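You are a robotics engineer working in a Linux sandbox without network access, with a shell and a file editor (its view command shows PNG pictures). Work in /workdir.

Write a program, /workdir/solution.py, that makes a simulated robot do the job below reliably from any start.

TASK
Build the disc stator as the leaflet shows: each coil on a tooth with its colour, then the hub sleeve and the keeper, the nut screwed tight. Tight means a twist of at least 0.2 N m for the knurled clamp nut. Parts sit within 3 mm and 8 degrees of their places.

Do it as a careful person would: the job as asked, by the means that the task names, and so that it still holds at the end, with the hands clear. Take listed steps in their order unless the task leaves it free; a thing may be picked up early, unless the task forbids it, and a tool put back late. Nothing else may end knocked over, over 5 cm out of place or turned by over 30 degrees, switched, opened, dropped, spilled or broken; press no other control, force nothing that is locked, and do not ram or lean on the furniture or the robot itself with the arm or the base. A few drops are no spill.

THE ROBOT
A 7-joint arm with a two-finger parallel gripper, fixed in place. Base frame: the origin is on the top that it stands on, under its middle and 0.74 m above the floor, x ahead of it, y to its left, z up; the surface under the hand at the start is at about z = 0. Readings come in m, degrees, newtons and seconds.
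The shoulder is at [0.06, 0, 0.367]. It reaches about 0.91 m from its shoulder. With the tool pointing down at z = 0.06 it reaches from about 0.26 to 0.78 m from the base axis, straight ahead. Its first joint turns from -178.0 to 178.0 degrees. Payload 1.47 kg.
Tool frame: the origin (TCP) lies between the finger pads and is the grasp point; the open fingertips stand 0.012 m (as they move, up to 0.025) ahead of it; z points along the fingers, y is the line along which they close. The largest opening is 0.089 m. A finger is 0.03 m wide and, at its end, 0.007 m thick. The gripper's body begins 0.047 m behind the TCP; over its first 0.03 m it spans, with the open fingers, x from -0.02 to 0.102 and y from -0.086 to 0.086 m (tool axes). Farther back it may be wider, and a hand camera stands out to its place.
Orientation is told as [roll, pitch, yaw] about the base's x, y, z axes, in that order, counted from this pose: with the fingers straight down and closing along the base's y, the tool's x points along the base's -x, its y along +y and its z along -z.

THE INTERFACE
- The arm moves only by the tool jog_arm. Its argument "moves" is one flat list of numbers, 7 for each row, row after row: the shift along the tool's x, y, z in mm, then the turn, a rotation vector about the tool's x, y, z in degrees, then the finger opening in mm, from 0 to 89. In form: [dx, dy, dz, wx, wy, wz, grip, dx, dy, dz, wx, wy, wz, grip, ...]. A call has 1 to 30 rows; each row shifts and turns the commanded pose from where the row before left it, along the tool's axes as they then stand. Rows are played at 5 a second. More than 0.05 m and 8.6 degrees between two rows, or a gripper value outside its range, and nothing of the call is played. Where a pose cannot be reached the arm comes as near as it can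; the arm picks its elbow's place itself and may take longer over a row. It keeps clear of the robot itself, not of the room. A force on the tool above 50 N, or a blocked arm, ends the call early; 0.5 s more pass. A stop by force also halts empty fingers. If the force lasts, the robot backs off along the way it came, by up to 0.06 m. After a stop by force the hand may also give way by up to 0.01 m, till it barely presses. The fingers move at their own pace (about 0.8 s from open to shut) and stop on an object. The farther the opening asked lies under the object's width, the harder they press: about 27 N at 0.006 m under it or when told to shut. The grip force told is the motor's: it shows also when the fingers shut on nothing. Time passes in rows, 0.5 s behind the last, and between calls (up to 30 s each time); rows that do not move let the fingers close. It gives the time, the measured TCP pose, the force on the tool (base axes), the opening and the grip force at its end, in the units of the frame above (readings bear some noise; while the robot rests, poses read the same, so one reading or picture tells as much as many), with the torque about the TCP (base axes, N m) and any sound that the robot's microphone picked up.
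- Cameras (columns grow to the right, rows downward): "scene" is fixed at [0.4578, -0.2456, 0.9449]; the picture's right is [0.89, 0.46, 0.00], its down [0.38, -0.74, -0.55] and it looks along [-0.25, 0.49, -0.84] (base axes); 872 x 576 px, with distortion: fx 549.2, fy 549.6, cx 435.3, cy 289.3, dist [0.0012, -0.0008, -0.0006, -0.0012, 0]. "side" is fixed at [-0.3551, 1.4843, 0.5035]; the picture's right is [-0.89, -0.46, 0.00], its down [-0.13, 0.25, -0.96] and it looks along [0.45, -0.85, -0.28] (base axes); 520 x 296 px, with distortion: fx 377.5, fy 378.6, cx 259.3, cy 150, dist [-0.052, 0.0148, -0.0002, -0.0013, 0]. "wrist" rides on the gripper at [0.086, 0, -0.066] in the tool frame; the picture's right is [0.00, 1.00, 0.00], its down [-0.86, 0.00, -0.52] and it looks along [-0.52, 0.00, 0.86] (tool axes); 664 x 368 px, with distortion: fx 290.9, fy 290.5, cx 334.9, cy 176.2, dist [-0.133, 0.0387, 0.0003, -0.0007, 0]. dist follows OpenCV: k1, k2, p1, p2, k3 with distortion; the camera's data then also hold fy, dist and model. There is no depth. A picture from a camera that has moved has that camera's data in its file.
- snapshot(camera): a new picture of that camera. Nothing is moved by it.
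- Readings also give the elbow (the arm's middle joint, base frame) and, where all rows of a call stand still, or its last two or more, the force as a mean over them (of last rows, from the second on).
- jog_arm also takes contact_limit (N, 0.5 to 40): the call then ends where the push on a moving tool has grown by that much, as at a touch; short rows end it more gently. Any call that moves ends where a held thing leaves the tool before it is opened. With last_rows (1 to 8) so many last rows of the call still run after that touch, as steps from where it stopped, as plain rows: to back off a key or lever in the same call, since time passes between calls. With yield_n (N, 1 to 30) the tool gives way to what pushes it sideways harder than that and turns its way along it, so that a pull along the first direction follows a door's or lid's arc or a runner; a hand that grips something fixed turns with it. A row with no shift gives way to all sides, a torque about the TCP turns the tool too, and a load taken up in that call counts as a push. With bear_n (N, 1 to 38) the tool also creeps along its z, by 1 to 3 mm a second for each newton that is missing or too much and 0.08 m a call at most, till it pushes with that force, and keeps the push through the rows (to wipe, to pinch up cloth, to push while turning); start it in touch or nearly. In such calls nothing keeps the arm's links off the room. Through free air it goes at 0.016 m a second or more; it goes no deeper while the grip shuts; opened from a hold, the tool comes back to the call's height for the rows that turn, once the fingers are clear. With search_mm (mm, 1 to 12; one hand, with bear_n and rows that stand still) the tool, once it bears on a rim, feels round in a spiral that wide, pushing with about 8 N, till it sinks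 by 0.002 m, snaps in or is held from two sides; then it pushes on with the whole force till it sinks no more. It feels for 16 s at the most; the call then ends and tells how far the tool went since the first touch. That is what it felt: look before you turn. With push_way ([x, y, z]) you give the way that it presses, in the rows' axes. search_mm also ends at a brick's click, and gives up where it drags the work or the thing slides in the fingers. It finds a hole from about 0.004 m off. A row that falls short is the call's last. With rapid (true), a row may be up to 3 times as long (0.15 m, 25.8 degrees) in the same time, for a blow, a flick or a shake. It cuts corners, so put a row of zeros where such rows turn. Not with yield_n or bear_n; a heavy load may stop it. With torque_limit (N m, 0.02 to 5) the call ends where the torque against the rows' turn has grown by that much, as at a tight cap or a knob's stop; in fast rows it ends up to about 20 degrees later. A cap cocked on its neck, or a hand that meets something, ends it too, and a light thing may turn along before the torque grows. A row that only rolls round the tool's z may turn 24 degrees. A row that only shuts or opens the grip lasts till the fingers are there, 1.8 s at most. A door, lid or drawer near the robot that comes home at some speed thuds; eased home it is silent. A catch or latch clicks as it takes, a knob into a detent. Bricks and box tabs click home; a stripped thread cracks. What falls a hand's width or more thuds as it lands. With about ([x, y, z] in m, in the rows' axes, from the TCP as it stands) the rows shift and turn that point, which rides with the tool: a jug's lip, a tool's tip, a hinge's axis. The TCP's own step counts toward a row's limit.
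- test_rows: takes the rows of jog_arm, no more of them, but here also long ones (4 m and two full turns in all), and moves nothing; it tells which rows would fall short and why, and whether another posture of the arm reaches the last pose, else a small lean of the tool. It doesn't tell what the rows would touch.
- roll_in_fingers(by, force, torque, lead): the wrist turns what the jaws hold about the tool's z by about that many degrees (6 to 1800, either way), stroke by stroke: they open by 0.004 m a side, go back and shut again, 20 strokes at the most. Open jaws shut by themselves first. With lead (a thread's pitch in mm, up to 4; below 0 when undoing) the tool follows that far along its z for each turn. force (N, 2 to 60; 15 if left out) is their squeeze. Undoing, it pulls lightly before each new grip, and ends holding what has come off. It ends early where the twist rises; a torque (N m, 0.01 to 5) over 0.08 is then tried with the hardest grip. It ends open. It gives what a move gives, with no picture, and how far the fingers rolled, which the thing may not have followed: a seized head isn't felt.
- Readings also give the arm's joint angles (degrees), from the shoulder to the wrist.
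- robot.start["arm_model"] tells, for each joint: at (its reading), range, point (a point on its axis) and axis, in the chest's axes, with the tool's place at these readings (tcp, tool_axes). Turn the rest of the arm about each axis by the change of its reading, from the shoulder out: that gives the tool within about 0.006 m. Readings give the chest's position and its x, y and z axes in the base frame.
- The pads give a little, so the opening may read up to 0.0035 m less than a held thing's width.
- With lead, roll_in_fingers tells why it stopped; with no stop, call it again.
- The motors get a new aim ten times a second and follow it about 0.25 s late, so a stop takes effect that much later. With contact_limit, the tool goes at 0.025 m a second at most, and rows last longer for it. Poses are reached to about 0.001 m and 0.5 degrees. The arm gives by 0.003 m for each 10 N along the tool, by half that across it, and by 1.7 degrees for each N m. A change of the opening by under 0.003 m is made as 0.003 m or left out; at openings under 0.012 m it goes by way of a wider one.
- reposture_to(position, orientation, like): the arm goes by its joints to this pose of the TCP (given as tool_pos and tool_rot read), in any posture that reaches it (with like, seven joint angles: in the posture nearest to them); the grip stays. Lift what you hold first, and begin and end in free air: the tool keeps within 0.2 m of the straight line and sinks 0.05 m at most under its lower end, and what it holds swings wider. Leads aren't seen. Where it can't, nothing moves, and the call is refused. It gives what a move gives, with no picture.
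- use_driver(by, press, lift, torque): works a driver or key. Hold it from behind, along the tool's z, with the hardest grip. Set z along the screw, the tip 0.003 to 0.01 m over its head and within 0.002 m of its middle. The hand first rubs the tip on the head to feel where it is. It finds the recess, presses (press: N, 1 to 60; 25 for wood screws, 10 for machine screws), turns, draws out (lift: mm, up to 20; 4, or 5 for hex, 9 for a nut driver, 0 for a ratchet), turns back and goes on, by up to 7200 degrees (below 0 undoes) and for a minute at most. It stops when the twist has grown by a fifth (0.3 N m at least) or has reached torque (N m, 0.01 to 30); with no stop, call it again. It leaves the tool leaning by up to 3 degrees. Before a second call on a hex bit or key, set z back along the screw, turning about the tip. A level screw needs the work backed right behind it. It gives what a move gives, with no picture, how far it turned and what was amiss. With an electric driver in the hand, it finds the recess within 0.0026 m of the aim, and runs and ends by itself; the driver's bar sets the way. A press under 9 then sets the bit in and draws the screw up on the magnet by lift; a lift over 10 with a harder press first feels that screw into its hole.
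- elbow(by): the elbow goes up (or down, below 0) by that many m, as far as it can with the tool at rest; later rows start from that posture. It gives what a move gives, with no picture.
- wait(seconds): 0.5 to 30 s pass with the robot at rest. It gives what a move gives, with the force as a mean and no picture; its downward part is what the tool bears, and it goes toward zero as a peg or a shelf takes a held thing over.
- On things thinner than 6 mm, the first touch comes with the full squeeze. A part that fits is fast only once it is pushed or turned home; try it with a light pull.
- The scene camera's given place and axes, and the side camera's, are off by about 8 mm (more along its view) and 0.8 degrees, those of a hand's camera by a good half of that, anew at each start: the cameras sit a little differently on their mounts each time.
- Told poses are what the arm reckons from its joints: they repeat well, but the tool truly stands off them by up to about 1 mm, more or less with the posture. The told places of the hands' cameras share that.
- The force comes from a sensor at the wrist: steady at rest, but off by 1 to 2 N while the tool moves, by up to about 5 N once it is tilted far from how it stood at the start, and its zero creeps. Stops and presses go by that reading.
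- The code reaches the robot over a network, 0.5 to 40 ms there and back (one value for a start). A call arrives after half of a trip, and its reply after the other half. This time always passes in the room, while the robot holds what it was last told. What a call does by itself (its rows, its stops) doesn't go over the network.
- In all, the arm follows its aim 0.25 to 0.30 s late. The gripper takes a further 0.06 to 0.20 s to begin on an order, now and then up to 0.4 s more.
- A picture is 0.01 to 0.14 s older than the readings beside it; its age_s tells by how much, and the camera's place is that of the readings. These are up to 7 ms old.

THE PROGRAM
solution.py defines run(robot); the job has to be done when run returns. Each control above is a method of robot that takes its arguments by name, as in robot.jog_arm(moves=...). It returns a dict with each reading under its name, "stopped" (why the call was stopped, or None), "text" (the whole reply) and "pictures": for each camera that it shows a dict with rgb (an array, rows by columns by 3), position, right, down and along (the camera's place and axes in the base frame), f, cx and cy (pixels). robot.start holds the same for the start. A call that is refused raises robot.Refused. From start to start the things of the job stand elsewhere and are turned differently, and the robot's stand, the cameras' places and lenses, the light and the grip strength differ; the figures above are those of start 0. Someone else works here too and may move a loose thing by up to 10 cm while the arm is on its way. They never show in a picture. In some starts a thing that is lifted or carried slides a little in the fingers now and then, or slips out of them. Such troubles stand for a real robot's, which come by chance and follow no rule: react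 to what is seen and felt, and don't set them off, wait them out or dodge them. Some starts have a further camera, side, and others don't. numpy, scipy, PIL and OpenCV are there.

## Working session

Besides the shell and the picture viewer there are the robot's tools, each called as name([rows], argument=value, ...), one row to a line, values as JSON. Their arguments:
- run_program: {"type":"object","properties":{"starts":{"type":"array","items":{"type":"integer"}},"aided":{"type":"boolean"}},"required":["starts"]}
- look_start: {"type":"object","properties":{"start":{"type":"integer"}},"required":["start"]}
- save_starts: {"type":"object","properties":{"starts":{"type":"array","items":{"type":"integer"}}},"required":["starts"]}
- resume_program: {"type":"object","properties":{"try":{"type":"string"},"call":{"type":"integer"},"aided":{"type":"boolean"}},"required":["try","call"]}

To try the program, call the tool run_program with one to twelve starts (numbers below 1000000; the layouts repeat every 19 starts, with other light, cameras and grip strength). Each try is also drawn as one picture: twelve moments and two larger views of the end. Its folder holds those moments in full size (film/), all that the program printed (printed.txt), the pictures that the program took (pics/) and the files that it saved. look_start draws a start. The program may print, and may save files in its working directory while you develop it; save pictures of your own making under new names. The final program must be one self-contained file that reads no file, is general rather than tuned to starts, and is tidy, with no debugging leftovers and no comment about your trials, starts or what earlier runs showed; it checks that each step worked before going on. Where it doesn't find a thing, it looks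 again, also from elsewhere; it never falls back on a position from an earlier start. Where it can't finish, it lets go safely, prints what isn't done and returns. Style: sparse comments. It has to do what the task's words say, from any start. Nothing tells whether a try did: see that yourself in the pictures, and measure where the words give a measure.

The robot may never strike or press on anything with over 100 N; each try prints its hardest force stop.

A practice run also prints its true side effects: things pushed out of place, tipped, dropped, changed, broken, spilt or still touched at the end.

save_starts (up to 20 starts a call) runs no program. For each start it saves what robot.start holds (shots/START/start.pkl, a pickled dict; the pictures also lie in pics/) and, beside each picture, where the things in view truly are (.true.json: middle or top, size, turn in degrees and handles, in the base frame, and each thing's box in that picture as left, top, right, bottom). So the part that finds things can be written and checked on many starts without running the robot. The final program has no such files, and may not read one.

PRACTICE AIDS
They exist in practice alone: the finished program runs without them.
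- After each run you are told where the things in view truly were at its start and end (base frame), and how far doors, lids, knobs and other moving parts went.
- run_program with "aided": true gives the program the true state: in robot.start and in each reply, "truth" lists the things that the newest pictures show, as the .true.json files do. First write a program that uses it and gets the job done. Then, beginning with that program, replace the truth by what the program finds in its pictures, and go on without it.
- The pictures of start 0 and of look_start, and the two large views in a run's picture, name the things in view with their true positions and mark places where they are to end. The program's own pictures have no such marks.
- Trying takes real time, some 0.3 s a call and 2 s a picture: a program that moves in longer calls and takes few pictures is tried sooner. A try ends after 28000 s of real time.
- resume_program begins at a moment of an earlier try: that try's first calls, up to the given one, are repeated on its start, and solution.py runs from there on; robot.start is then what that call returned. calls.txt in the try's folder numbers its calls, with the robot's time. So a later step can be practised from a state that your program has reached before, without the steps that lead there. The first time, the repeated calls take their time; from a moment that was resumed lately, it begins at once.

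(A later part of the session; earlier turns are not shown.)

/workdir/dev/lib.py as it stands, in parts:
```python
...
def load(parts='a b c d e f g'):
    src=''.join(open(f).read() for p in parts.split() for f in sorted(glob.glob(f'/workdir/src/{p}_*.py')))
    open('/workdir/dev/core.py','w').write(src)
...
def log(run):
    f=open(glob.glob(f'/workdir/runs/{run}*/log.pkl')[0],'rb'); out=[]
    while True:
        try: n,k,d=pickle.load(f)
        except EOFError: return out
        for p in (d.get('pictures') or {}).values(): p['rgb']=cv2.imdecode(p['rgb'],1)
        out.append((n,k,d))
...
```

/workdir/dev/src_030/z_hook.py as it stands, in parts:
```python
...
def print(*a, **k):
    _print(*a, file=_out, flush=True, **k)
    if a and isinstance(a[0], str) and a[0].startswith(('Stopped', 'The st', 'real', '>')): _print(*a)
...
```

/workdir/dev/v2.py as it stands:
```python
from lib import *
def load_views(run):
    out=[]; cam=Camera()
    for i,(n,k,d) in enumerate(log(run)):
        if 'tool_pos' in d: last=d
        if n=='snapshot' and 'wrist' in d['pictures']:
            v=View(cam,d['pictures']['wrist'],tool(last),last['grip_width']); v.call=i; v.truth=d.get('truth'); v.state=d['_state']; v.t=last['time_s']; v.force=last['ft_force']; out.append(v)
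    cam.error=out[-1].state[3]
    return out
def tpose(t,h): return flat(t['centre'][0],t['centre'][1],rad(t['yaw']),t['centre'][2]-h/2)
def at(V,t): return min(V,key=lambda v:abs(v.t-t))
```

run_program(starts=[300,301,302,303,304,305,306,307,308,309,310,311], aided=false)

```text
start 300: the program ran to its end; ended at 530 s after 411 calls; force stops 0; side effects: none; picture: runs/030_start300/film.png
truly, at the start (base frame, m): toothed stator disc middle [0.35, 0.085, 0.029], turned -67.0 degrees; red coil middle [0.156, 0.123, 0.01], turned 35.0 degrees; yellow coil middle [0.602, 0.176, 0.01], turned 55.0 degrees; blue coil middle [0.203, 0.365, 0.01], turned 150.0 degrees; red coil middle [0.571, 0.262, 0.01], turned -36.0 degrees; yellow coil middle [0.236, 0.264, 0.01], turned -115.0 degrees; blue coil middle [0.694, 0.059, 0.01], turned -178.0 degrees; red coil middle [-0.127, 0.281, 0.01], turned 51.0 degrees; yellow coil middle [0.107, 0.37, 0.01], turned -160.0 degrees; blue coil middle [0.369, 0.251, 0.01], turned 113.0 degrees; hub sleeve middle [0.742, 0.147, 0.01], turned -66.0 degrees; coil keeper middle [0.057, 0.248, 0.009], turned -32.0 degrees; knurled clamp nut middle [0.408, 0.37, 0.008], turned -5.0 degrees
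truly, at the end (base frame, m): toothed stator disc middle [0.35, 0.085, 0.029], turned -67.0 degrees; red coil middle [0.357, 0.143, 0.022], turned 83.0 degrees; yellow coil middle [0.318, 0.135, 0.022], turned 123.0 degrees; blue coil middle [0.393, 0.124, 0.022], turned 43.0 degrees; red coil middle [0.397, 0.05, 0.022], turned -37.0 degrees; yellow coil middle [0.323, 0.032, 0.022], turned -117.0 degrees; blue coil middle [0.363, 0.027, 0.022], turned -77.0 degrees; red coil middle [0.295, 0.061, 0.022], turned -157.0 degrees; yellow coil middle [0.409, 0.087, 0.022], turned 3.0 degrees; blue coil middle [0.294, 0.103, 0.022], turned 163.0 degrees; hub sleeve middle [0.35, 0.085, 0.022], turned -49.0 degrees; coil keeper middle [0.35, 0.084, 0.041], turned -106.0 degrees; knurled clamp nut middle [0.35, 0.085, 0.058], turned 89.0 degrees
The stator is built and the nut is tight.

start 301: the program ran to its end; ended at 532 s after 409 calls; force stops 0; side effects: none; picture: runs/030_start301/film.png
truly, at the start (base frame, m): toothed stator disc middle [0.453, -0.064, 0.029], turned -45.0 degrees; red coil middle [0.35, 0.023, 0.01], turned 47.0 degrees; yellow coil middle [0.363, -0.182, 0.01], turned 18.0 degrees; blue coil middle [0.25, 0.113, 0.01], turned 37.0 degrees; red coil middle [0.467, -0.381, 0.01], turned -163.0 degrees; yellow coil middle [0.492, 0.078, 0.01], turned -57.0 degrees; blue coil middle [0.761, -0.301, 0.01], turned -19.0 degrees; red coil middle [0.329, 0.174, 0.01], turned -25.0 degrees; yellow coil middle [0.442, 0.133, 0.01], turned 122.0 degrees; blue coil middle [0.468, -0.233, 0.01], turned -26.0 degrees; hub sleeve middle [0.54, -0.176, 0.01], turned 94.0 degrees; coil keeper middle [0.199, 0.256, 0.009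], turned 136.0 degrees; knurled clamp nut middle [0.619, -0.136, 0.008], turned -127.0 degrees
truly, at the end (base frame, m): toothed stator disc middle [0.452, -0.064, 0.029], turned -45.0 degrees; red coil middle [0.438, -0.007, 0.022], turned 105.0 degrees; yellow coil middle [0.405, -0.029, 0.022], turned 145.0 degrees; blue coil middle [0.486, -0.112, 0.022], turned -55.0 degrees; red coil middle [0.51, -0.078, 0.022], turned -15.0 degrees; yellow coil middle [0.447, -0.122, 0.022], turned -95.0 degrees; blue coil middle [0.394, -0.069, 0.022], turned -175.0 degrees; red coil middle [0.411, -0.105, 0.022], turned -134.0 degrees; yellow coil middle [0.506, -0.039, 0.022], turned 25.0 degrees; blue coil middle [0.477, -0.011, 0.022], turned 65.0 degrees; hub sleeve middle [0.453, -0.064, 0.022], turned 117.0 degrees; coil keeper middle [0.452, -0.064, 0.041], turned 74.0 degrees; knurled clamp nut middle [0.452, -0.064, 0.058], turned 9.0 degrees; leaflet middle [0.661, 0.123, 0.133], turned -44.0 degrees
The stator is built and the nut is tight.

start 302: the program ran to its end; ended at 594 s after 423 calls; force stops 0; side effects: none; picture: runs/030_start302/film.png
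truly, at the start (base frame, m): toothed stator disc middle [0.393, -0.019, 0.029], turned -44.0 degrees; red coil middle [0.522, 0.087, 0.01], turned 21.0 degrees; yellow coil middle [0.772, -0.014, 0.01], turned -124.0 degrees; blue coil middle [0.293, 0.352, 0.01], turned -136.0 degrees; red coil middle [0.333, -0.195, 0.01], turned 70.0 degrees; yellow coil middle [0.32, 0.115, 0.01], turned -95.0 degrees; blue coil middle [0.779, -0.119, 0.01], turned -171.0 degrees; red coil middle [0.26, 0.232, 0.01], turned 149.0 degrees; yellow coil middle [0.441, 0.159, 0.01], turned 7.0 degrees; blue coil middle [0.509, -0.18, 0.01], turned -11.0 degrees; hub sleeve middle [0.537, -0.301, 0.01], turned -161.0 degrees; coil keeper middle [0.194, 0.077, 0.009], turned -69.0 degrees; knurled clamp nut middle [0.681, -0.08, 0.008], turned -169.0 degrees; leaflet middle [0.596, 0.219, 0.133], turned -44.0 degrees; large square core middle [0.044, 0.503, 0.013], turned -20.0 degrees
truly, at the end (base frame, m): toothed stator disc middle [0.392, -0.019, 0.029], turned -44.0 degrees; red coil middle [0.351, -0.062, 0.022], turned -134.0 degrees; yellow coil middle [0.445, 0.006, 0.022], turned 26.0 degrees; blue coil middle [0.427, -0.067, 0.022], turned -54.0 degrees; red coil middle [0.376, 0.037, 0.022], turned 106.0 degrees; yellow coil middle [0.388, -0.079, 0.022], turned -94.0 degrees; blue coil middle [0.334, -0.025, 0.022], turned -174.0 degrees; red coil middle [0.45, -0.033, 0.022], turned -13.0 degrees; yellow coil middle [0.344, 0.014, 0.022], turned 146.0 degrees; blue coil middle [0.417, 0.034, 0.022], turned 65.0 degrees; hub sleeve middle [0.393, -0.02, 0.022], turned -136.0 degrees; coil keeper middle [0.393, -0.019, 0.041], turned -107.0 degrees; knurled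 clamp nut middle [0.392, -0.019, 0.058], turned -33.0 degrees; leaflet middle [0.596, 0.219, 0.133], turned -44.0 degrees
The stator is built and the nut is tight.

start 303: the program ran to its end; ended at 595 s after 453 calls; force stops 0; side effects: none; picture: runs/030_start303/film.png
truly, at the start (base frame, m): toothed stator disc middle [0.236, -0.207, 0.029], turned -88.0 degrees; red coil middle [0.068, -0.167, 0.01], turned -65.0 degrees; yellow coil middle [0.368, -0.623, 0.01], turned 38.0 degrees; blue coil middle [0.335, 0.02, 0.01], turned 1.0 degrees; red coil middle [0.307, -0.393, 0.01], turned 151.0 degrees; yellow coil middle [0.36, 0.122, 0.01], turned 144.0 degrees; blue coil middle [0.255, -0.581, 0.01], turned 179.0 degrees; red coil middle [0.344, 0.218, 0.01], turned 64.0 degrees; yellow coil middle [0.186, -0.065, 0.01], turned -21.0 degrees; blue coil middle [0.05, -0.536, 0.01], turned 167.0 degrees; hub sleeve middle [0.379, -0.289, 0.01], turned 168.0 degrees; coil keeper middle [0.217, 0.099, 0.009], turned -98.0 degrees; knurled clamp nut middle [0.215, -0.364, 0.008], turned -77.0 degrees; leaflet middle [0.515, -0.183, 0.133], turned -88.0 degrees
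truly, at the end (base frame, m): toothed stator disc middle [0.235, -0.208, 0.029], turned -88.0 degrees; red coil middle [0.267, -0.258, 0.022], turned -59.0 degrees; yellow coil middle [0.292, -0.226, 0.022], turned -18.0 degrees; blue coil middle [0.29, -0.185, 0.022], turned 22.0 degrees; red coil middle [0.177, -0.211, 0.022], turned -178.0 degrees; yellow coil middle [0.223, -0.15, 0.022], turned 102.0 degrees; blue coil middle [0.189, -0.171, 0.022], turned 142.0 degrees; red coil middle [0.263, -0.156, 0.022], turned 62.0 degrees; yellow coil middle [0.192, -0.248, 0.022], turned -139.0 degrees; blue coil middle [0.228, -0.266, 0.022], turned -97.0 degrees; hub sleeve middle [0.235, -0.208, 0.022], turned 169.0 degrees; coil keeper middle [0.235, -0.207, 0.041], turned -172.0 degrees; knurled clamp nut middle [0.235, -0.208, 0.058], turned 61.0 degrees; leaflet middle [0.515, -0.183, 0.133], turned -88.0 degrees
The stator is built and the nut is tight.

start 304: the program ran to its end; ended at 494 s after 387 calls; force stops 0; side effects: none; picture: runs/030_start304/film.png
truly, at the start (base frame, m): toothed stator disc middle [0.246, 0.348, 0.029], turned -87.0 degrees; red coil middle [0.39, 0.32, 0.01], turned 77.0 degrees; yellow coil middle [0.205, 0.095, 0.01], turned -10.0 degrees; blue coil middle [0.349, 0.689, 0.01], turned -115.0 degrees; red coil middle [0.413, -0.057, 0.01], turned 116.0 degrees; yellow coil middle [0.398, 0.43, 0.01], turned -74.0 degrees; blue coil middle [0.301, -0.082, 0.01], turned 164.0 degrees; red coil middle [0.477, 0.669, 0.01], turned 13.0 degrees; yellow coil middle [0.2, 0.56, 0.01], turned 26.0 degrees; blue coil middle [0.089, 0.255, 0.01], turned 131.0 degrees; hub sleeve middle [0.43,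 0.033, 0.01], turned -113.0 degrees; coil keeper middle [0.383, 0.561, 0.009], turned -57.0 degrees; knurled clamp nut middle [0.287, 0.217, 0.008], turned 84.0 degrees; leaflet middle [0.578, 0.27, 0.133], turned -90.0 degrees
truly, at the end (base frame, m): toothed stator disc middle [0.246, 0.348, 0.029], turned -87.0 degrees; red coil middle [0.187, 0.345, 0.022], turned -176.0 degrees; yellow coil middle [0.233, 0.405, 0.022], turned 103.0 degrees; blue coil middle [0.239, 0.289, 0.022], turned -97.0 degrees; red coil middle [0.273, 0.401, 0.022], turned 63.0 degrees; yellow coil middle [0.302, 0.331, 0.022], turned -17.0 degrees; blue coil middle [0.199, 0.383, 0.022], turned 143.0 degrees; red coil middle [0.279, 0.299, 0.022], turned -57.0 degrees; yellow coil middle [0.204, 0.307, 0.022], turned -137.0 degrees; blue coil middle [0.3, 0.371, 0.022], turned 23.0 degrees; hub sleeve middle [0.246, 0.349, 0.022], turned -41.0 degrees; coil keeper middle [0.247, 0.349, 0.041], turned -47.0 degrees; knurled clamp nut middle [0.246, 0.348, 0.058], turned -111.0 degrees; leaflet middle [0.578, 0.27, 0.133], turned -90.0 degrees
The stator is built and the nut is tight.

start 305: the program ran to its end; ended at 660 s after 494 calls; force stops 0; side effects: none; picture: runs/030_start305/film.png
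truly, at the start (base frame, m): toothed stator disc middle [0.405, 0.155, 0.029], turned -99.0 degrees; red coil middle [0.171, 0.256, 0.01], turned 71.0 degrees; yellow coil middle [0.715, 0.375, 0.01], turned -23.0 degrees; blue coil middle [0.316, 0.364, 0.01], turned -171.0 degrees; red coil middle [0.405, 0.369, 0.01], turned -151.0 degrees; yellow coil middle [0.254, 0.218, 0.01], turned 174.0 degrees; blue coil middle [0.689, 0.15, 0.01], turned -88.0 degrees; red coil middle [0.097, 0.357, 0.01], turned 166.0 degrees; yellow coil middle [0.029, 0.46, 0.01], turned 100.0 degrees; blue coil middle [0.593, 0.257, 0.01], turned -151.0 degrees; hub sleeve middle [0.523, 0.442, 0.01], turned 60.0 degrees; coil keeper middle [-0.072, 0.247, 0.009], turned -23.0 degrees; knurled clamp nut middle [0.548, 0.34, 0.008], turned -28.0 degrees; leaflet middle [0.358, 0.599, 0.133], turned 3.0 degrees
truly, at the end (base frame, m): toothed stator disc middle [0.404, 0.155, 0.029], turned -99.0 degrees; red coil middle [0.441, 0.201, 0.022], turned 51.0 degrees; yellow coil middle [0.354, 0.125, 0.022], turned -149.0 degrees; blue coil middle [0.365, 0.2, 0.022], turned 131.0 degrees; red coil middle [0.426, 0.1, 0.022], turned -69.0 degrees; yellow coil middle [0.403, 0.215, 0.022], turned 91.0 degrees; blue coil middle [0.386, 0.099, 0.022], turned -109.0 degrees; red coil middle [0.346, 0.165, 0.022], turned 171.0 degrees; yellow coil middle [0.456, 0.127, 0.022], turned -29.0 degrees; blue coil middle [0.462, 0.167, 0.022], turned 11.0 degrees; hub sleeve middle [0.405, 0.155, 0.022], turned 41.0 degrees; coil keeper middle [0.405, 0.155, 0.041], turned -116.0 degrees; knurled clamp nut middle [0.404, 0.155, 0.058], turned 117.0 degrees
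The stator is built and the nut is tight.

start 306: the program ran to its end; ended at 567 s after 414 calls; force stops 0; side effects: none; picture: runs/030_start306/film.png
truly, at the start (base frame, m): toothed stator disc middle [0.3, 0.259, 0.029], turned 11.0 degrees; red coil middle [-0.118, 0.459, 0.01], turned 51.0 degrees; yellow coil middle [0.57, 0.319, 0.01], turned 8.0 degrees; blue coil middle [0.001, 0.515, 0.01], turned -34.0 degrees; red coil middle [0.759, 0.335, 0.01], turned -111.0 degrees; yellow coil middle [0.202, 0.419, 0.01], turned 14.0 degrees; blue coil middle [0.589, 0.396, 0.01], turned 84.0 degrees; red coil middle [0.098, 0.235, 0.01], turned 31.0 degrees; yellow coil middle [0.084, 0.346, 0.01], turned 35.0 degrees; blue coil middle [0.447, 0.288, 0.01], turned -79.0 degrees; hub sleeve middle [0.664, 0.205, 0.01], turned 169.0 degrees; coil keeper middle [-0.065, 0.286, 0.009], turned 21.0 degrees; knurled clamp nut middle [0.474, 0.171, 0.008], turned 127.0 degrees; leaflet middle [0.279, 0.584, 0.133], turned 4.0 degrees
truly, at the end (base frame, m): toothed stator disc middle [0.3, 0.259, 0.029], turned 11.0 degrees; red coil middle [0.312, 0.201, 0.022], turned -79.0 degrees; yellow coil middle [0.245, 0.239, 0.022], turned -159.0 degrees; blue coil middle [0.271, 0.208, 0.022], turned -119.0 degrees; red coil middle [0.345, 0.297, 0.022], turned 41.0 degrees; yellow coil middle [0.31, 0.317, 0.022], turned 81.0 degrees; blue coil middle [0.271, 0.31, 0.022], turned 121.0 degrees; red coil middle [0.245, 0.279, 0.022], turned 161.0 degrees; yellow coil middle [0.346, 0.222, 0.022], turned -39.0 degrees; blue coil middle [0.36, 0.26, 0.022], turned 1.0 degrees; hub sleeve middle [0.301, 0.259, 0.022], turned -164.0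 degrees; coil keeper middle [0.301, 0.259, 0.041], turned -52.0 degrees; knurled clamp nut middle [0.3, 0.259, 0.058], turned -83.0 degrees; leaflet middle [0.279, 0.584, 0.133], turned 4.0 degrees
The stator is built and the nut is tight.

start 307: the program ran to its end; ended at 554 s after 423 calls; force stops 0; side effects: none; picture: runs/030_start307/film.png
truly, at the start (base frame, m): toothed stator disc middle [0.518, -0.156, 0.029], turned -43.0 degrees; red coil middle [0.52, 0.023, 0.01], turned -141.0 degrees; yellow coil middle [0.602, -0.291, 0.01], turned -121.0 degrees; blue coil middle [0.392, 0.033, 0.01], turned 144.0 degrees; red coil middle [0.731, -0.289, 0.01], turned 26.0 degrees; yellow coil middle [0.37, 0.136, 0.01], turned -19.0 degrees; blue coil middle [0.6, -0.446, 0.01], turned 78.0 degrees; red coil middle [0.409, 0.224, 0.01], turned 61.0 degrees; yellow coil middle [0.443, 0.103, 0.01], turned -71.0 degrees; blue coil middle [0.669, -0.042, 0.01], turned 43.0 degrees; hub sleeve middle [0.745, -0.12, 0.01], turned 88.0 degrees; coil keeper middle [0.25, 0.071, 0.009], turned -32.0 degrees; knurled clamp nut middle [0.648, -0.201, 0.008], turned -153.0 degrees
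truly, at the end (base frame, m): toothed stator disc middle [0.517, -0.156, 0.029], turned -43.0 degrees; red coil middle [0.477, -0.199, 0.022], turned -133.0 degrees; yellow coil middle [0.514, -0.215, 0.022], turned -94.0 degrees; blue coil middle [0.458, -0.163, 0.022], turned -173.0 degrees; red coil middle [0.574, -0.169, 0.022], turned -13.0 degrees; yellow coil middle [0.57, -0.13, 0.022], turned 27.0 degrees; blue coil middle [0.552, -0.204, 0.022], turned -53.0 degrees; red coil middle [0.501, -0.1, 0.022], turned 107.0 degrees; yellow coil middle [0.468, -0.124, 0.022], turned 147.0 degrees; blue coil middle [0.541, -0.102, 0.022], turned 67.0 degrees; hub sleeve middle [0.517, -0.156, 0.022], turned 79.0 degrees; coil keeper middle [0.517, -0.156, 0.041], turned -73.0 degrees; knurled clamp nut middle [0.517, -0.156, 0.058], turned -23.0 degrees; leaflet middle [0.748, 0.094, 0.133], turned -45.0 degrees
The stator is built and the nut is tight.

start 308: the program ran to its end; ended at 537 s after 396 calls; force stops 0; side effects: none; picture: runs/030_start308/film.png
truly, at the start (base frame, m): toothed stator disc middle [0.283, -0.075, 0.029], turned 42.0 degrees; red coil middle [0.191, 0.124, 0.01], turned 23.0 degrees; yellow coil middle [0.634, -0.215, 0.01], turned -68.0 degrees; blue coil middle [0.234, 0.178, 0.01], turned 46.0 degrees; red coil middle [0.515, -0.114, 0.01], turned -107.0 degrees; yellow coil middle [0.443, 0.167, 0.01], turned -175.0 degrees; blue coil middle [0.688, -0.084, 0.01], turned 42.0 degrees; red coil middle [0.234, 0.375, 0.01], turned -170.0 degrees; yellow coil middle [0.168, 0.225, 0.01], turned 24.0 degrees; blue coil middle [0.354, 0.074, 0.01], turned -61.0 degrees; hub sleeve middle [0.599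, 0.013, 0.01], turned 38.0 degrees; coil keeper middle [0.055, 0.267, 0.009], turned -72.0 degrees; knurled clamp nut middle [0.453, -0.013, 0.008], turned -134.0 degrees; leaflet middle [0.582, 0.271, 0.133], turned -41.0 degrees
truly, at the end (base frame, m): toothed stator disc middle [0.283, -0.075, 0.029], turned 42.0 degrees; red coil middle [0.226, -0.086, 0.022], turned -168.0 degrees; yellow coil middle [0.247, -0.121, 0.022], turned -129.0 degrees; blue coil middle [0.231, -0.047, 0.022], turned 151.0 degrees; red coil middle [0.323, -0.119, 0.022], turned -49.0 degrees; yellow coil middle [0.342, -0.084, 0.022], turned -8.0 degrees; blue coil middle [0.334, -0.044, 0.022], turned 31.0 degrees; red coil middle [0.302, -0.019, 0.022], turned 71.0 degrees; yellow coil middle [0.261, -0.02, 0.022], turned 112.0 degrees; blue coil middle [0.285, -0.133, 0.022], turned -88.0 degrees; hub sleeve middle [0.284, -0.075, 0.022], turned 23.0 degrees; coil keeper middle [0.284, -0.075, 0.041], turned -171.0 degrees; knurled clamp nut middle [0.283, -0.075, 0.058], turned -10.0 degrees
The stator is built and the nut is tight.

start 309: the program ran to its end; ended at 571 s after 432 calls; force stops 0; side effects: none; picture: runs/030_start309/film.png
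truly, at the start (base frame, m): toothed stator disc middle [0.311, 0.007, 0.029], turned -45.0 degrees; red coil middle [0.37, 0.148, 0.01], turned -169.0 degrees; yellow coil middle [0.583, -0.276, 0.01], turned -59.0 degrees; blue coil middle [0.014, 0.336, 0.01], turned 40.0 degrees; red coil middle [0.55, -0.106, 0.01], turned 34.0 degrees; yellow coil middle [0.444, -0.053, 0.01], turned 18.0 degrees; blue coil middle [0.519, 0.002, 0.01], turned -39.0 degrees; red coil middle [0.203, 0.307, 0.01], turned -84.0 degrees; yellow coil middle [0.31, 0.208, 0.01], turned 102.0 degrees; blue coil middle [0.439, -0.198, 0.01], turned 8.0 degrees; hub sleeve middle [0.586, -0.174, 0.01], turned -64.0 degrees; coil keeper middle [0.189, 0.162, 0.009], turned -93.0 degrees; knurled clamp nut middle [0.541, -0.206, 0.008], turned 25.0 degrees
truly, at the end (base frame, m): toothed stator disc middle [0.311, 0.007, 0.029], turned -45.0 degrees; red coil middle [0.27, -0.035, 0.022], turned -135.0 degrees; yellow coil middle [0.306, -0.052, 0.022], turned -95.0 degrees; blue coil middle [0.345, -0.041, 0.022], turned -55.0 degrees; red coil middle [0.296, 0.064, 0.022], turned 104.0 degrees; yellow coil middle [0.263, 0.041, 0.022], turned 145.0 degrees; blue coil middle [0.252, 0.002, 0.022], turned -175.0 degrees; red coil middle [0.368, -0.009, 0.022], turned -15.0 degrees; yellow coil middle [0.365, 0.032, 0.022], turned 25.0 degrees; blue coil middle [0.336, 0.06, 0.022], turned 65.0 degrees; hub sleeve middle [0.311, 0.008, 0.022], turned -68.0 degrees; coil keeper middle [0.311, 0.008, 0.041], turned -109.0 degrees; knurled clamp nut middle [0.311, 0.007, 0.058], turned 173.0 degrees; leaflet middle [0.478, 0.287, 0.133], turned -54.0 degrees
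The stator is built and the nut is tight.

start 310: the program ran to its end; ended at 568 s after 406 calls; force stops 0; side effects: none; picture: runs/030_start310/film.png
truly, at the start (base frame, m): toothed stator disc middle [0.241, -0.377, 0.029], turned -95.0 degrees; red coil middle [0.353, 0.099, 0.01], turned 102.0 degrees; yellow coil middle [0.458, -0.598, 0.01], turned 17.0 degrees; blue coil middle [0.434, -0.048, 0.01], turned -2.0 degrees; red coil middle [0.18, -0.535, 0.01], turned 33.0 degrees; yellow coil middle [0.387, -0.231, 0.01], turned -170.0 degrees; blue coil middle [0.275, -0.613, 0.01], turned -151.0 degrees; red coil middle [0.359, -0.099, 0.01], turned -62.0 degrees; yellow coil middle [0.387, -0.416, 0.01], turned -141.0 degrees; blue coil middle [0.119, -0.673, 0.01], turned -14.0 degrees; hub sleeve middle [0.34, -0.573, 0.01], turned -55.0 degrees; coil keeper middle [0.187, -0.155, 0.009], turned -116.0 degrees; knurled clamp nut middle [0.451, -0.492, 0.008], turned 5.0 degrees; leaflet middle [0.603, -0.293, 0.133], turned -84.0 degrees
truly, at the end (base frame, m): toothed stator disc middle [0.24, -0.376, 0.029], turned -95.0 degrees; red coil middle [0.265, -0.43, 0.022], turned -65.0 degrees; yellow coil middle [0.293, -0.401, 0.022], turned -25.0 degrees; blue coil middle [0.197, -0.335, 0.022], turned 135.0 degrees; red coil middle [0.274, -0.329, 0.022], turned 55.0 degrees; yellow coil middle [0.234, -0.317, 0.022], turned 95.0 degrees; blue coil middle [0.225, -0.433, 0.022], turned -105.0 degrees; red coil middle [0.181, -0.372, 0.022], turned 176.0 degrees; yellow coil middle [0.191, -0.41, 0.022], turned -144.0 degrees; blue coil middle [0.297, -0.361, 0.022], turned 15.0 degrees; hub sleeve middle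 [0.24, -0.377, 0.022], turned -50.0 degrees; coil keeper middle [0.24, -0.377, 0.041], turned -130.0 degrees; knurled clamp nut middle [0.24, -0.376, 0.058], turned 128.0 degrees; leaflet middle [0.603, -0.293, 0.133], turned -84.0 degrees
The stator is built and the nut is tight.

start 311: the program ran to its end; ended at 540 s after 409 calls; force stops 0; side effects: none; picture: runs/030_start311/film.png
truly, at the start (base frame, m): toothed stator disc middle [0.234, 0.413, 0.029], turned -112.0 degrees; red coil middle [0.241, 0.614, 0.01], turned -2.0 degrees; yellow coil middle [0.262, 0.11, 0.01], turned 30.0 degrees; blue coil middle [0.17, 0.634, 0.01], turned -2.0 degrees; red coil middle [0.064, 0.266, 0.01], turned 87.0 degrees; yellow coil middle [0.416, 0.518, 0.01], turned -51.0 degrees; blue coil middle [0.283, 0.011, 0.01], turned 101.0 degrees; red coil middle [0.4, 0.74, 0.01], turned 154.0 degrees; yellow coil middle [0.343, 0.606, 0.01], turned -33.0 degrees; blue coil middle [0.434, 0.312, 0.01], turned -148.0 degrees; hub sleeve middle [0.359, 0.2, 0.01], turned -160.0 degrees; coil keeper middle [0.275, 0.756, 0.009], turned -62.0 degrees; knurled clamp nut middle [0.351, 0.143, 0.008], turned 122.0 degrees
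truly, at the end (base frame, m): toothed stator disc middle [0.234, 0.413, 0.029], turned -112.0 degrees; red coil middle [0.242, 0.355, 0.022], turned -82.0 degrees; yellow coil middle [0.177, 0.394, 0.022], turned -161.0 degrees; blue coil middle [0.203, 0.363, 0.022], turned -122.0 degrees; red coil middle [0.28, 0.449, 0.022], turned 38.0 degrees; yellow coil middle [0.245, 0.471, 0.022], turned 78.0 degrees; blue coil middle [0.205, 0.465, 0.022], turned 119.0 degrees; red coil middle [0.179, 0.435, 0.022], turned 158.0 degrees; yellow coil middle [0.278, 0.373, 0.022], turned -42.0 degrees; blue coil middle [0.293, 0.412, 0.022], turned -2.0 degrees; hub sleeve middle [0.234, 0.414, 0.022], turned -122.0 degrees; coil keeper middle [0.234, 0.414, 0.041], turned -79.0 degrees; knurled clamp nut middle [0.234, 0.413, 0.058], turned -64.0 degrees; leaflet middle [0.586, 0.48, 0.133], turned -90.0 degrees
The stator is built and the nut is tight.
```

```bash
cd /workdir/runs; ls 030_start305 030_start305/film; head -5 030_start305/calls.txt | cut -c1-250; tail -12 030_start305/calls.txt | cut -c1-250; python3 - <<'EOF'
import cv2,glob,numpy as np
t=[]
for r in sorted(glob.glob('030_*')):
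    im=cv2.imread(r+'/film.png'); c=im[620:980,640:1280]
    c=cv2.resize(c,(533,300),interpolation=cv2.INTER_AREA); cv2.putText(c,r[-3:],(5,290),0,0.9,(255,255,255),2); t.append(c)
cv2.imwrite('../v/a.png',np.vstack([np.hstack(t[i:i+3]) for i in range(0,12,3)]))
EOF
```

```text
030_start305:
calls.txt
film
film.png
pics
printed.txt
solution.py

030_start305/film:
00_0s.png
01_29s.png
02_71s.png
03_93s.png
04_120s.png
05_150s.png
06_212s.png
07_267s.png
08_332s.png
09_416s.png
10_577s.png
11_660s.png
1 1.2 s jog_arm
2 2.2 s jog_arm
3 4.7 s jog_arm
4 6.1 s jog_arm
5 6.1 s snapshot
483 647.4 s jog_arm
484 648.2 s jog_arm
485 649.0 s jog_arm
486 650.1 s jog_arm
487 652.0 s jog_arm
488 653.2 s jog_arm
489 654.0 s jog_arm
490 654.7 s jog_arm
491 655.9 s jog_arm
492 658.0 s jog_arm
493 658.9 s jog_arm
494 660.3 s jog_arm
```

View /workdir/v/a.png

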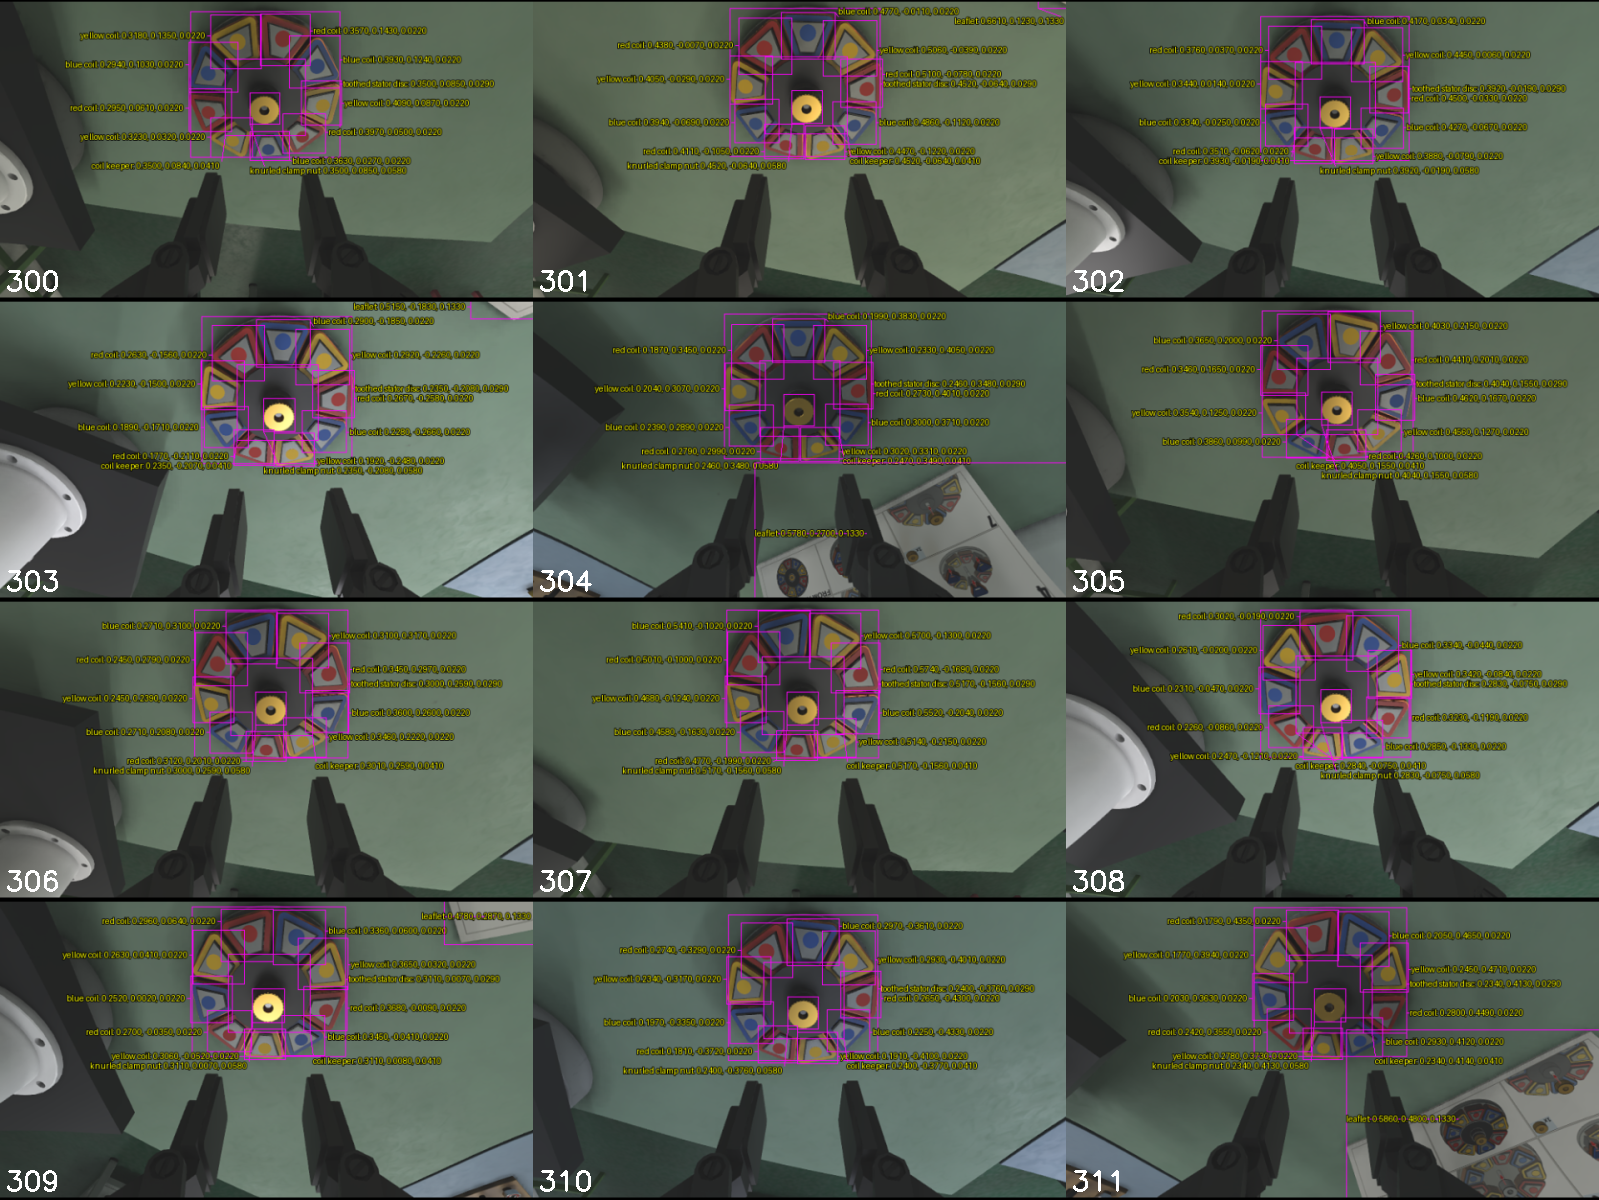

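```bash
cd /workdir; tail -4 runs/029_start1025/calls.txt; tail -4 runs/029_start1022/calls.txt; cat > solution.py <<'EOF'
def run(robot):
    def nut(r):
        return [t.get("turn", t) for t in r.get("truth", []) if "nut" in t["name"]]
    r = robot.start
    print(r["tool_pos"], r["tool_rot"], r["moment"], r["grip_width"])
    r = robot.jog_arm(moves=[0, 0, 0, 0, 0, 0, 0])
    print("grip", r["grip_width"], r["grip_force"], r["moment"], nut(robot.snapshot(camera="wrist")))
    for i in range(12):
        r = robot.jog_arm(moves=[0, 0, 0, 0, 0, 1.0, 0] + [0] * 7)
        print(i + 1, r["tool_rot"][2], r["moment"][2], nut(robot.snapshot(camera="wrist")))
    robot.jog_arm(moves=[0, 0, 0, 0, 0, 0, 40])
EOF
```

```text
572 755.1 s jog_arm
573 756.7 s jog_arm
574 757.9 s jog_arm
575 759.2 s jog_arm
883 1229.3 s jog_arm
884 1230.3 s jog_arm
885 1231.2 s jog_arm
886 1232.7 s jog_arm
```

resume_program(try="029_start1025", call=574, aided=true)

```text
start 1025: the program ran to its end; ended at 772 s after 27 calls; force stops 0; side effects: none; picture: runs/031_start1025/film.png
truly, at the start (base frame, m): toothed stator disc middle [0.236, -0.207, 0.029], turned -88.0 degrees; red coil middle [0.069, -0.167, 0.01], turned -65.0 degrees; yellow coil middle [0.368, -0.623, 0.01], turned 38.0 degrees; blue coil middle [0.335, 0.02, 0.01], turned 1.0 degrees; red coil middle [0.307, -0.393, 0.01], turned 151.0 degrees; yellow coil middle [0.36, 0.122, 0.01], turned 144.0 degrees; blue coil middle [0.255, -0.581, 0.01], turned 179.0 degrees; red coil middle [0.344, 0.218, 0.01], turned 64.0 degrees; yellow coil middle [0.186, -0.065, 0.01], turned -21.0 degrees; blue coil middle [0.051, -0.536, 0.01], turned 167.0 degrees; hub sleeve middle [0.379, -0.289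, 0.01], turned 168.0 degrees; coil keeper middle [0.217, 0.099, 0.009], turned -98.0 degrees; knurled clamp nut middle [0.216, -0.363, 0.008], turned -77.0 degrees
truly, at the end (base frame, m): toothed stator disc middle [0.235, -0.204, 0.029], turned -86.0 degrees; red coil middle [0.268, -0.254, 0.022], turned -57.0 degrees; yellow coil middle [0.221, -0.146, 0.022], turned 103.0 degrees; blue coil middle [0.289, -0.181, 0.022], turned 23.0 degrees; red coil middle [0.176, -0.208, 0.022], turned -177.0 degrees; yellow coil middle [0.291, -0.221, 0.022], turned -16.0 degrees; blue coil middle [0.188, -0.169, 0.022], turned 143.0 degrees; red coil middle [0.261, -0.151, 0.022], turned 64.0 degrees; yellow coil middle [0.192, -0.244, 0.022], turned -137.0 degrees; blue coil middle [0.229, -0.263, 0.022], turned -97.0 degrees; hub sleeve middle [0.235, -0.205, 0.022], turned 171.0 degrees; coil keeper middle [0.235, -0.205, 0.041], turned 151.0 degrees; knurled clamp nut middle [0.235, -0.204, 0.058], turned 87.0 degrees; leaflet middle [0.515, -0.183, 0.133], turned -88.0 degrees
[0.2352, -0.2045, 0.0812] [-0.3, 0.0, -152.3] [0.14, -0.18, -0.01] 0.0396
grip 0.0276 22.0 [0.08, -0.21, 0.03] [{'name': 'knurled clamp nut', 'centre': [0.235, -0.204, 0.058], 'size': [0.028, 0.028, 0.016], 'yaw': 88.0, 'tilt': 0, 'foot_top_z': [0.05, 0.066]}]
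1 -152.9 0.17 [{'name': 'knurled clamp nut', 'centre': [0.235, -0.204, 0.058], 'size': [0.028, 0.028, 0.016], 'yaw': 88.0, 'tilt': 0, 'foot_top_z': [0.05, 0.066]}]
2 -154.0 0.16 [{'name': 'knurled clamp nut', 'centre': [0.235, -0.204, 0.058], 'size': [0.028, 0.028, 0.016], 'yaw': 88.0, 'tilt': 0, 'foot_top_z': [0.05, 0.066]}]
3 -154.9 0.19 [{'name': 'knurled clamp nut', 'centre': [0.235, -0.204, 0.058], 'size': [0.028, 0.028, 0.016], 'yaw': 88.0, 'tilt': 0, 'foot_top_z': [0.05, 0.066]}]
4 -156.0 0.11 [{'name': 'knurled clamp nut', 'centre': [0.235, -0.204, 0.058], 'size': [0.028, 0.028, 0.016], 'yaw': 88.0, 'tilt': 0, 'foot_top_z': [0.05, 0.066]}]
5 -156.9 0.13 [{'name': 'knurled clamp nut', 'centre': [0.235, -0.204, 0.058], 'size': [0.028, 0.028, 0.016], 'yaw': 88.0, 'tilt': 0, 'foot_top_z': [0.05, 0.066]}]
6 -158.1 0.16 [{'name': 'knurled clamp nut', 'centre': [0.235, -0.204, 0.058], 'size': [0.028, 0.028, 0.016], 'yaw': 88.0, 'tilt': 0, 'foot_top_z': [0.05, 0.066]}]
7 -159.0 0.06 [{'name': 'knurled clamp nut', 'centre': [0.235, -0.204, 0.058], 'size': [0.028, 0.028, 0.016], 'yaw': 88.0, 'tilt': 0, 'foot_top_z': [0.05, 0.066]}]
8 -160.0 0.14 [{'name': 'knurled clamp nut', 'centre': [0.235, -0.204, 0.058], 'size': [0.028, 0.028, 0.016], 'yaw': 88.0, 'tilt': 0, 'foot_top_z': [0.05, 0.066]}]
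9 -161.1 0.1 [{'name': 'knurled clamp nut', 'centre': [0.235, -0.204, 0.058], 'size': [0.028, 0.028, 0.016], 'yaw': 88.0, 'tilt': 0, 'foot_top_z': [0.05, 0.066]}]
10 -162.3 0.09 [{'name': 'knurled clamp nut', 'centre': [0.235, -0.204, 0.058], 'size': [0.028, 0.028, 0.016], 'yaw': 87.0, 'tilt': 0, 'foot_top_z': [0.05, 0.066]}]
11 -163.2 0.08 [{'name': 'knurled clamp nut', 'centre': [0.235, -0.204, 0.058], 'size': [0.028, 0.028, 0.016], 'yaw': 87.0, 'tilt': 0, 'foot_top_z': [0.05, 0.066]}]
12 -164.0 0.07 [{'name': 'knurled clamp nut', 'centre': [0.235, -0.204, 0.058], 'size': [0.028, 0.028, 0.016], 'yaw': 87.0, 'tilt': 0, 'foot_top_z': [0.05, 0.066]}]
```

```bash
cd /workdir/dev; cp final_030.py ../solution.py; cat x38.py; cat lib.py | head -30; cat > x41.py <<'EOF'
import sys,pickle,numpy as np
for run in sys.argv[1:]:
    L=[]; f=open(f'/workdir/runs/{run}/log.pkl','rb')
    while True:
        try: n,k,d=pickle.load(f); d.pop('pictures',None); L.append((n,k,d))
        except EOFError: break
    print(run)
    idx=[i for i,(n,k,d) in enumerate(L) if 'torque_limit' in k]
    for i in idx[-8:]:
        n,k,d=L[i]; p=L[i-1][2]
        tr=lambda d:[(t['yaw'],t['centre'][2]) for t in d.get('truth',[]) if 'nut' in t['name']]
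        print(i,k['torque_limit'],'grip',p['grip_force'],'m0',p['moment'][2],'m1',d['moment'][2],'yaw %.0f'%((p['tool_rot'][2]-d['tool_rot'][2])%360),tr(p),tr(d),(d['stopped'] or '')[:130])
EOF
python3 x41.py 029_start1025 029_start1022 029_start205
```

```text
from v2 import *
run,a,b=sys.argv[1],int(sys.argv[2]),int(sys.argv[3])
f=open(glob.glob(f'/workdir/runs/{run}*/log.pkl')[0],'rb'); i=-1
while i<b:
    try: n,k,d=pickle.load(f); i+=1
    except EOFError: break
    if i>=a and 'tool_pos' in d:
        tr=[(x['centre'],x.get('tilt')) for x in d.get('truth') or [] if 'disc' in x['name'] or sys.argv[4] in x['name']]
        print(i,n[:3],len(k.get('moves',[]))//7,{a[:4]:b for a,b in k.items() if a not in('moves','push_way')},d['time_s'],d['tool_pos'],np.round(np.degrees(polar_of(tool(d))[3:])),d['grip_width'],d['ft_force'],np.round(d['joint angles']).astype(int).tolist(),(d['stopped'] or '')[15:45],tr)
import pickle, glob, sys, json, numpy as np, cv2
def load(parts='a b c d e f g'):
    src=''.join(open(f).read() for p in parts.split() for f in sorted(glob.glob(f'/workdir/src/{p}_*.py')))
    open('/workdir/dev/core.py','w').write(src)
load()
sys.path.insert(0,'/workdir/dev')
from core import *
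from cam import start, truth, show, grid
def log(run):
    f=open(glob.glob(f'/workdir/runs/{run}*/log.pkl')[0],'rb'); out=[]
    while True:
        try: n,k,d=pickle.load(f)
        except EOFError: return out
        for p in (d.get('pictures') or {}).values(): p['rgb']=cv2.imdecode(p['rgb'],1)
        out.append((n,k,d))
def tool(d): return frame(d['tool_pos'],Rotation.from_euler('xyz',d['tool_rot'],degrees=True).as_matrix()@np.diag([-1.,1,-1]))
def views(run,cam=None):
    cam=cam or Camera(); out=[]
    for i,(n,k,d) in enumerate(log(run)):
        if 'tool_pos' in d: last=d
        if n=='snapshot' and 'wrist' in d['pictures']:
            v=View(cam,d['pictures']['wrist'],tool(last),last['grip_width']); v.call=i; v.truth=d.get('truth'); out.append(v)
    return out
def roommap(room):
    im=np.zeros(room.SIZE+(3,),np.float32)
    for f in room.free: im+=f[...,None]*np.array([25,40,25])
    P=np.dstack([room.cells,np.zeros(room.SIZE)])
    if room.leaflet is not None:
        d=room.leaflet_distance(P); im[(d<0.0)&(d>-0.007)]=(255,0,0)
    o=np.maximum(PLATE[0,:2]-room.cells,room.cells-PLATE[1,:2]).max(2); im[abs(o)<0.003]=(0,0,255)
029_start1025
538 0.15 grip 22.6 m0 -0.01 m1 -0.01 yaw 176 [(123.0, 0.061)] [(-54.0, 0.06)] 
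543 0.15 grip 21.6 m0 0.01 m1 -0.03 yaw 176 [(-54.0, 0.06)] [(130.0, 0.06)] 
548 0.15 grip 22.1 m0 -0.03 m1 -0.04 yaw 176 [(129.0, 0.06)] [(-46.0, 0.059)] 
553 0.15 grip 21.7 m0 0.01 m1 -0.01 yaw 176 [(-46.0, 0.059)] [(142.0, 0.058)] 
558 0.15 grip 22.2 m0 -0.02 m1 -0.13 yaw 48 [(142.0, 0.058)] [(93.0, 0.058)] stopped in row 7: the torque grew by the amount asked; the commanded pose is now the measured one
563 0.32 grip 21.7 m0 -0.02 m1 0.1 yaw 80 [(93.0, 0.058)] [(90.0, 0.058)] 
568 0.32 grip 21.9 m0 0.0 m1 0.15 yaw 80 [(90.0, 0.058)] [(89.0, 0.058)] 
573 0.27 grip 21.8 m0 -0.01 m1 -0.04 yaw 11 [(89.0, 0.058)] [(88.0, 0.058)] stopped in row 5: the torque grew by the amount asked; the commanded pose is now the measured one
029_start1022
849 0.15 grip 23.2 m0 0.01 m1 -0.02 yaw 176 [(-42.0, 0.06)] [(142.0, 0.06)] 
854 0.15 grip 24.4 m0 0.0 m1 0.0 yaw 176 [(142.0, 0.06)] [(-34.0, 0.059)] 
859 0.15 grip 24.3 m0 0.0 m1 -0.03 yaw 176 [(-34.0, 0.059)] [(149.0, 0.058)] 
864 0.15 grip 24.0 m0 -0.02 m1 -0.08 yaw 43 [(149.0, 0.058)] [(110.0, 0.058)] stopped in row 7: the torque grew by the amount asked; the commanded pose is now the measured one
869 0.32 grip 23.7 m0 -0.03 m1 0.05 yaw 80 [(110.0, 0.058)] [(97.0, 0.058)] 
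874 0.32 grip 24.0 m0 -0.03 m1 0.13 yaw 80 [(97.0, 0.058)] [(96.0, 0.058)] 
879 0.27 grip 24.1 m0 0.07 m1 0.15 yaw 80 [(96.0, 0.058)] [(95.0, 0.058)] 
884 0.24 grip 24.1 m0 0.08 m1 -0.03 yaw 2 [(95.0, 0.058)] [(95.0, 0.058)] stopped in row 3: the torque grew by the amount asked; the commanded pose is now the measured one
029_start205
340 0.15 grip 28.1 m0 0.0 m1 0.03 yaw 176 [(127.0, 0.061)] [(-48.0, 0.06)] 
345 0.15 grip 27.5 m0 -0.02 m1 0.03 yaw 176 [(-49.0, 0.06)] [(136.0, 0.06)] 
350 0.15 grip 27.5 m0 0.04 m1 0.01 yaw 176 [(136.0, 0.06)] [(-40.0, 0.059)] 
355 0.15 grip 28.2 m0 -0.02 m1 0.03 yaw 176 [(-40.0, 0.059)] [(144.0, 0.058)] 
360 0.15 grip 27.2 m0 0.0 m1 -0.08 yaw 46 [(144.0, 0.058)] [(94.0, 0.058)] stopped in row 7: the torque grew by the amount asked; the commanded pose is now the measured one
365 0.32 grip 28.1 m0 0.0 m1 -0.08 yaw 8 [(94.0, 0.058)] [(90.0, 0.058)] stopped in row 4: the torque grew by the amount asked; the commanded pose is now the measured one
370 0.32 grip 28.1 m0 -0.01 m1 -0.11 yaw 5 [(90.0, 0.058)] [(90.0, 0.058)] stopped in row 3: the torque grew by the amount asked; the commanded pose is now the measured one
375 0.27 grip 27.6 m0 0.04 m1 -0.13 yaw 4 [(90.0, 0.058)] [(90.0, 0.058)] stopped in row 3: the torque grew by the amount asked; the commanded pose is now the measured one
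```

```bash
cd /workdir; cat > solution.py <<'EOF'
def run(robot):
    def nut():
        return [t["yaw"] for t in robot.snapshot(camera="wrist").get("truth", []) if "nut" in t["name"]]
    def stroke(limit, grip, step=3.0, sign=1, n=15):
        r0 = robot.jog_arm(moves=[0, 0, 0, 0, 0, 0, grip])
        r = robot.jog_arm(moves=[0, 0, 0, 0, 0, sign * step, grip] * n, torque_limit=limit)
        robot.jog_arm(moves=[0, 0, 0, 0, 0, 0, 40])
        went = (r0["tool_rot"][2] - r["tool_rot"][2] + 180) % 360 - 180
        robot.jog_arm(moves=[0, 0, 0, 0, 0, -went / 8, 40] * 8)
        print(limit, "grip", r0["grip_force"], "m0", r0["moment"][2], "m1", r["moment"][2], "went %.0f" % went, (r["stopped"] or "")[:18], nut())
    print("free air")
    for limit in (0.02, 0.03, 0.04, 0.05, 0.06, 0.08):
        stroke(limit, 40)
    print("gripping")
    for limit in (0.20, 0.22, 0.24, 0.26, 0.28, 0.30, 0.32, 0.24, 0.26, 0.28):
        stroke(limit, 0)
    print("faster")
    for limit in (0.28, 0.32, 0.36):
        stroke(limit, 0, 8.0, n=8)
    print("undoing")
    for limit in (0.15, 0.18, 0.20, 0.22, 0.25):
        stroke(limit, 0, 2.0, -1, 10)
EOF
```

```text
(no output)
```

resume_program(try="029_start1025", call=574, aided=true)

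```text
start 1025: the program ran to its end; ended at 935 s after 120 calls; force stops 0; side effects: none; picture: runs/032_start1025/film.png
truly, at the start (base frame, m): toothed stator disc middle [0.236, -0.207, 0.029], turned -88.0 degrees; red coil middle [0.069, -0.167, 0.01], turned -65.0 degrees; yellow coil middle [0.368, -0.623, 0.01], turned 38.0 degrees; blue coil middle [0.335, 0.02, 0.01], turned 1.0 degrees; red coil middle [0.307, -0.393, 0.01], turned 151.0 degrees; yellow coil middle [0.36, 0.122, 0.01], turned 144.0 degrees; blue coil middle [0.255, -0.581, 0.01], turned 179.0 degrees; red coil middle [0.344, 0.218, 0.01], turned 64.0 degrees; yellow coil middle [0.186, -0.065, 0.01], turned -21.0 degrees; blue coil middle [0.051, -0.536, 0.01], turned 167.0 degrees; hub sleeve middle [0.379, -0.289, 0.01], turned 168.0 degrees; coil keeper middle [0.217, 0.099, 0.009], turned -98.0 degrees; knurled clamp nut middle [0.216, -0.363, 0.008], turned -77.0 degrees
truly, at the end (base frame, m): toothed stator disc middle [0.235, -0.204, 0.029], turned -87.0 degrees; red coil middle [0.268, -0.253, 0.022], turned -57.0 degrees; yellow coil middle [0.221, -0.146, 0.022], turned 103.0 degrees; blue coil middle [0.289, -0.181, 0.022], turned 23.0 degrees; red coil middle [0.176, -0.208, 0.022], turned -177.0 degrees; yellow coil middle [0.291, -0.22, 0.022], turned -16.0 degrees; blue coil middle [0.187, -0.169, 0.022], turned 143.0 degrees; red coil middle [0.26, -0.151, 0.022], turned 64.0 degrees; yellow coil middle [0.192, -0.244, 0.022], turned -137.0 degrees; blue coil middle [0.229, -0.262, 0.022], turned -97.0 degrees; coil keeper middle [0.235, -0.204, 0.041], turned 150.0 degrees; knurled clamp nut middle [0.235, -0.204, 0.058],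 turned 85.0 degrees; leaflet middle [0.515, -0.183, 0.133], turned -88.0 degrees
free air
0.02 grip 0.0 m0 0.0 m1 -0.01 went 45  [88.0]
0.03 grip 0.2 m0 -0.01 m1 -0.01 went 45  [88.0]
0.04 grip 0.0 m0 -0.01 m1 -0.01 went 45  [88.0]
0.05 grip 0.1 m0 -0.01 m1 -0.02 went 45  [88.0]
0.06 grip 0.0 m0 0.0 m1 -0.01 went 45  [88.0]
0.08 grip 0.0 m0 -0.01 m1 0.0 went 45  [88.0]
gripping
0.2 grip 21.8 m0 0.03 m1 -0.07 went 20 stopped in row 8:  [88.0]
0.22 grip 21.9 m0 0.03 m1 -0.1 went 1 stopped in row 2:  [88.0]
0.24 grip 21.8 m0 0.05 m1 0.16 went 45  [87.0]
0.26 grip 22.0 m0 -0.05 m1 0.19 went 45  [87.0]
0.28 grip 21.8 m0 0.04 m1 0.2 went 44  [86.0]
0.3 grip 22.4 m0 0.04 m1 0.21 went 45  [86.0]
0.32 grip 22.3 m0 0.06 m1 0.12 went 45  [85.0]
0.24 grip 22.0 m0 -0.07 m1 -0.05 went 1 stopped in row 2:  [85.0]
0.26 grip 21.7 m0 0.03 m1 0.19 went 44  [85.0]
0.28 grip 22.3 m0 -0.02 m1 0.2 went 45  [85.0]
faster
0.28 grip 22.1 m0 0.04 m1 0.18 went 64  [84.0]
0.32 grip 21.6 m0 0.0 m1 0.1 went 64  [84.0]
0.36 grip 21.6 m0 0.04 m1 0.19 went 64  [84.0]
undoing
0.15 grip 21.6 m0 0.01 m1 0.16 went -2 stopped in row 3:  [84.0]
0.18 grip 21.9 m0 0.03 m1 0.04 went -4 stopped in row 3:  [84.0]
0.2 grip 21.5 m0 -0.04 m1 0.08 went -4 stopped in row 3:  [84.0]
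0.22 grip 21.8 m0 0.07 m1 0.04 went -8 stopped in row 5:  [84.0]
0.25 grip 21.8 m0 -0.05 m1 0.03 went -7 stopped in row 5:  [85.0]
```

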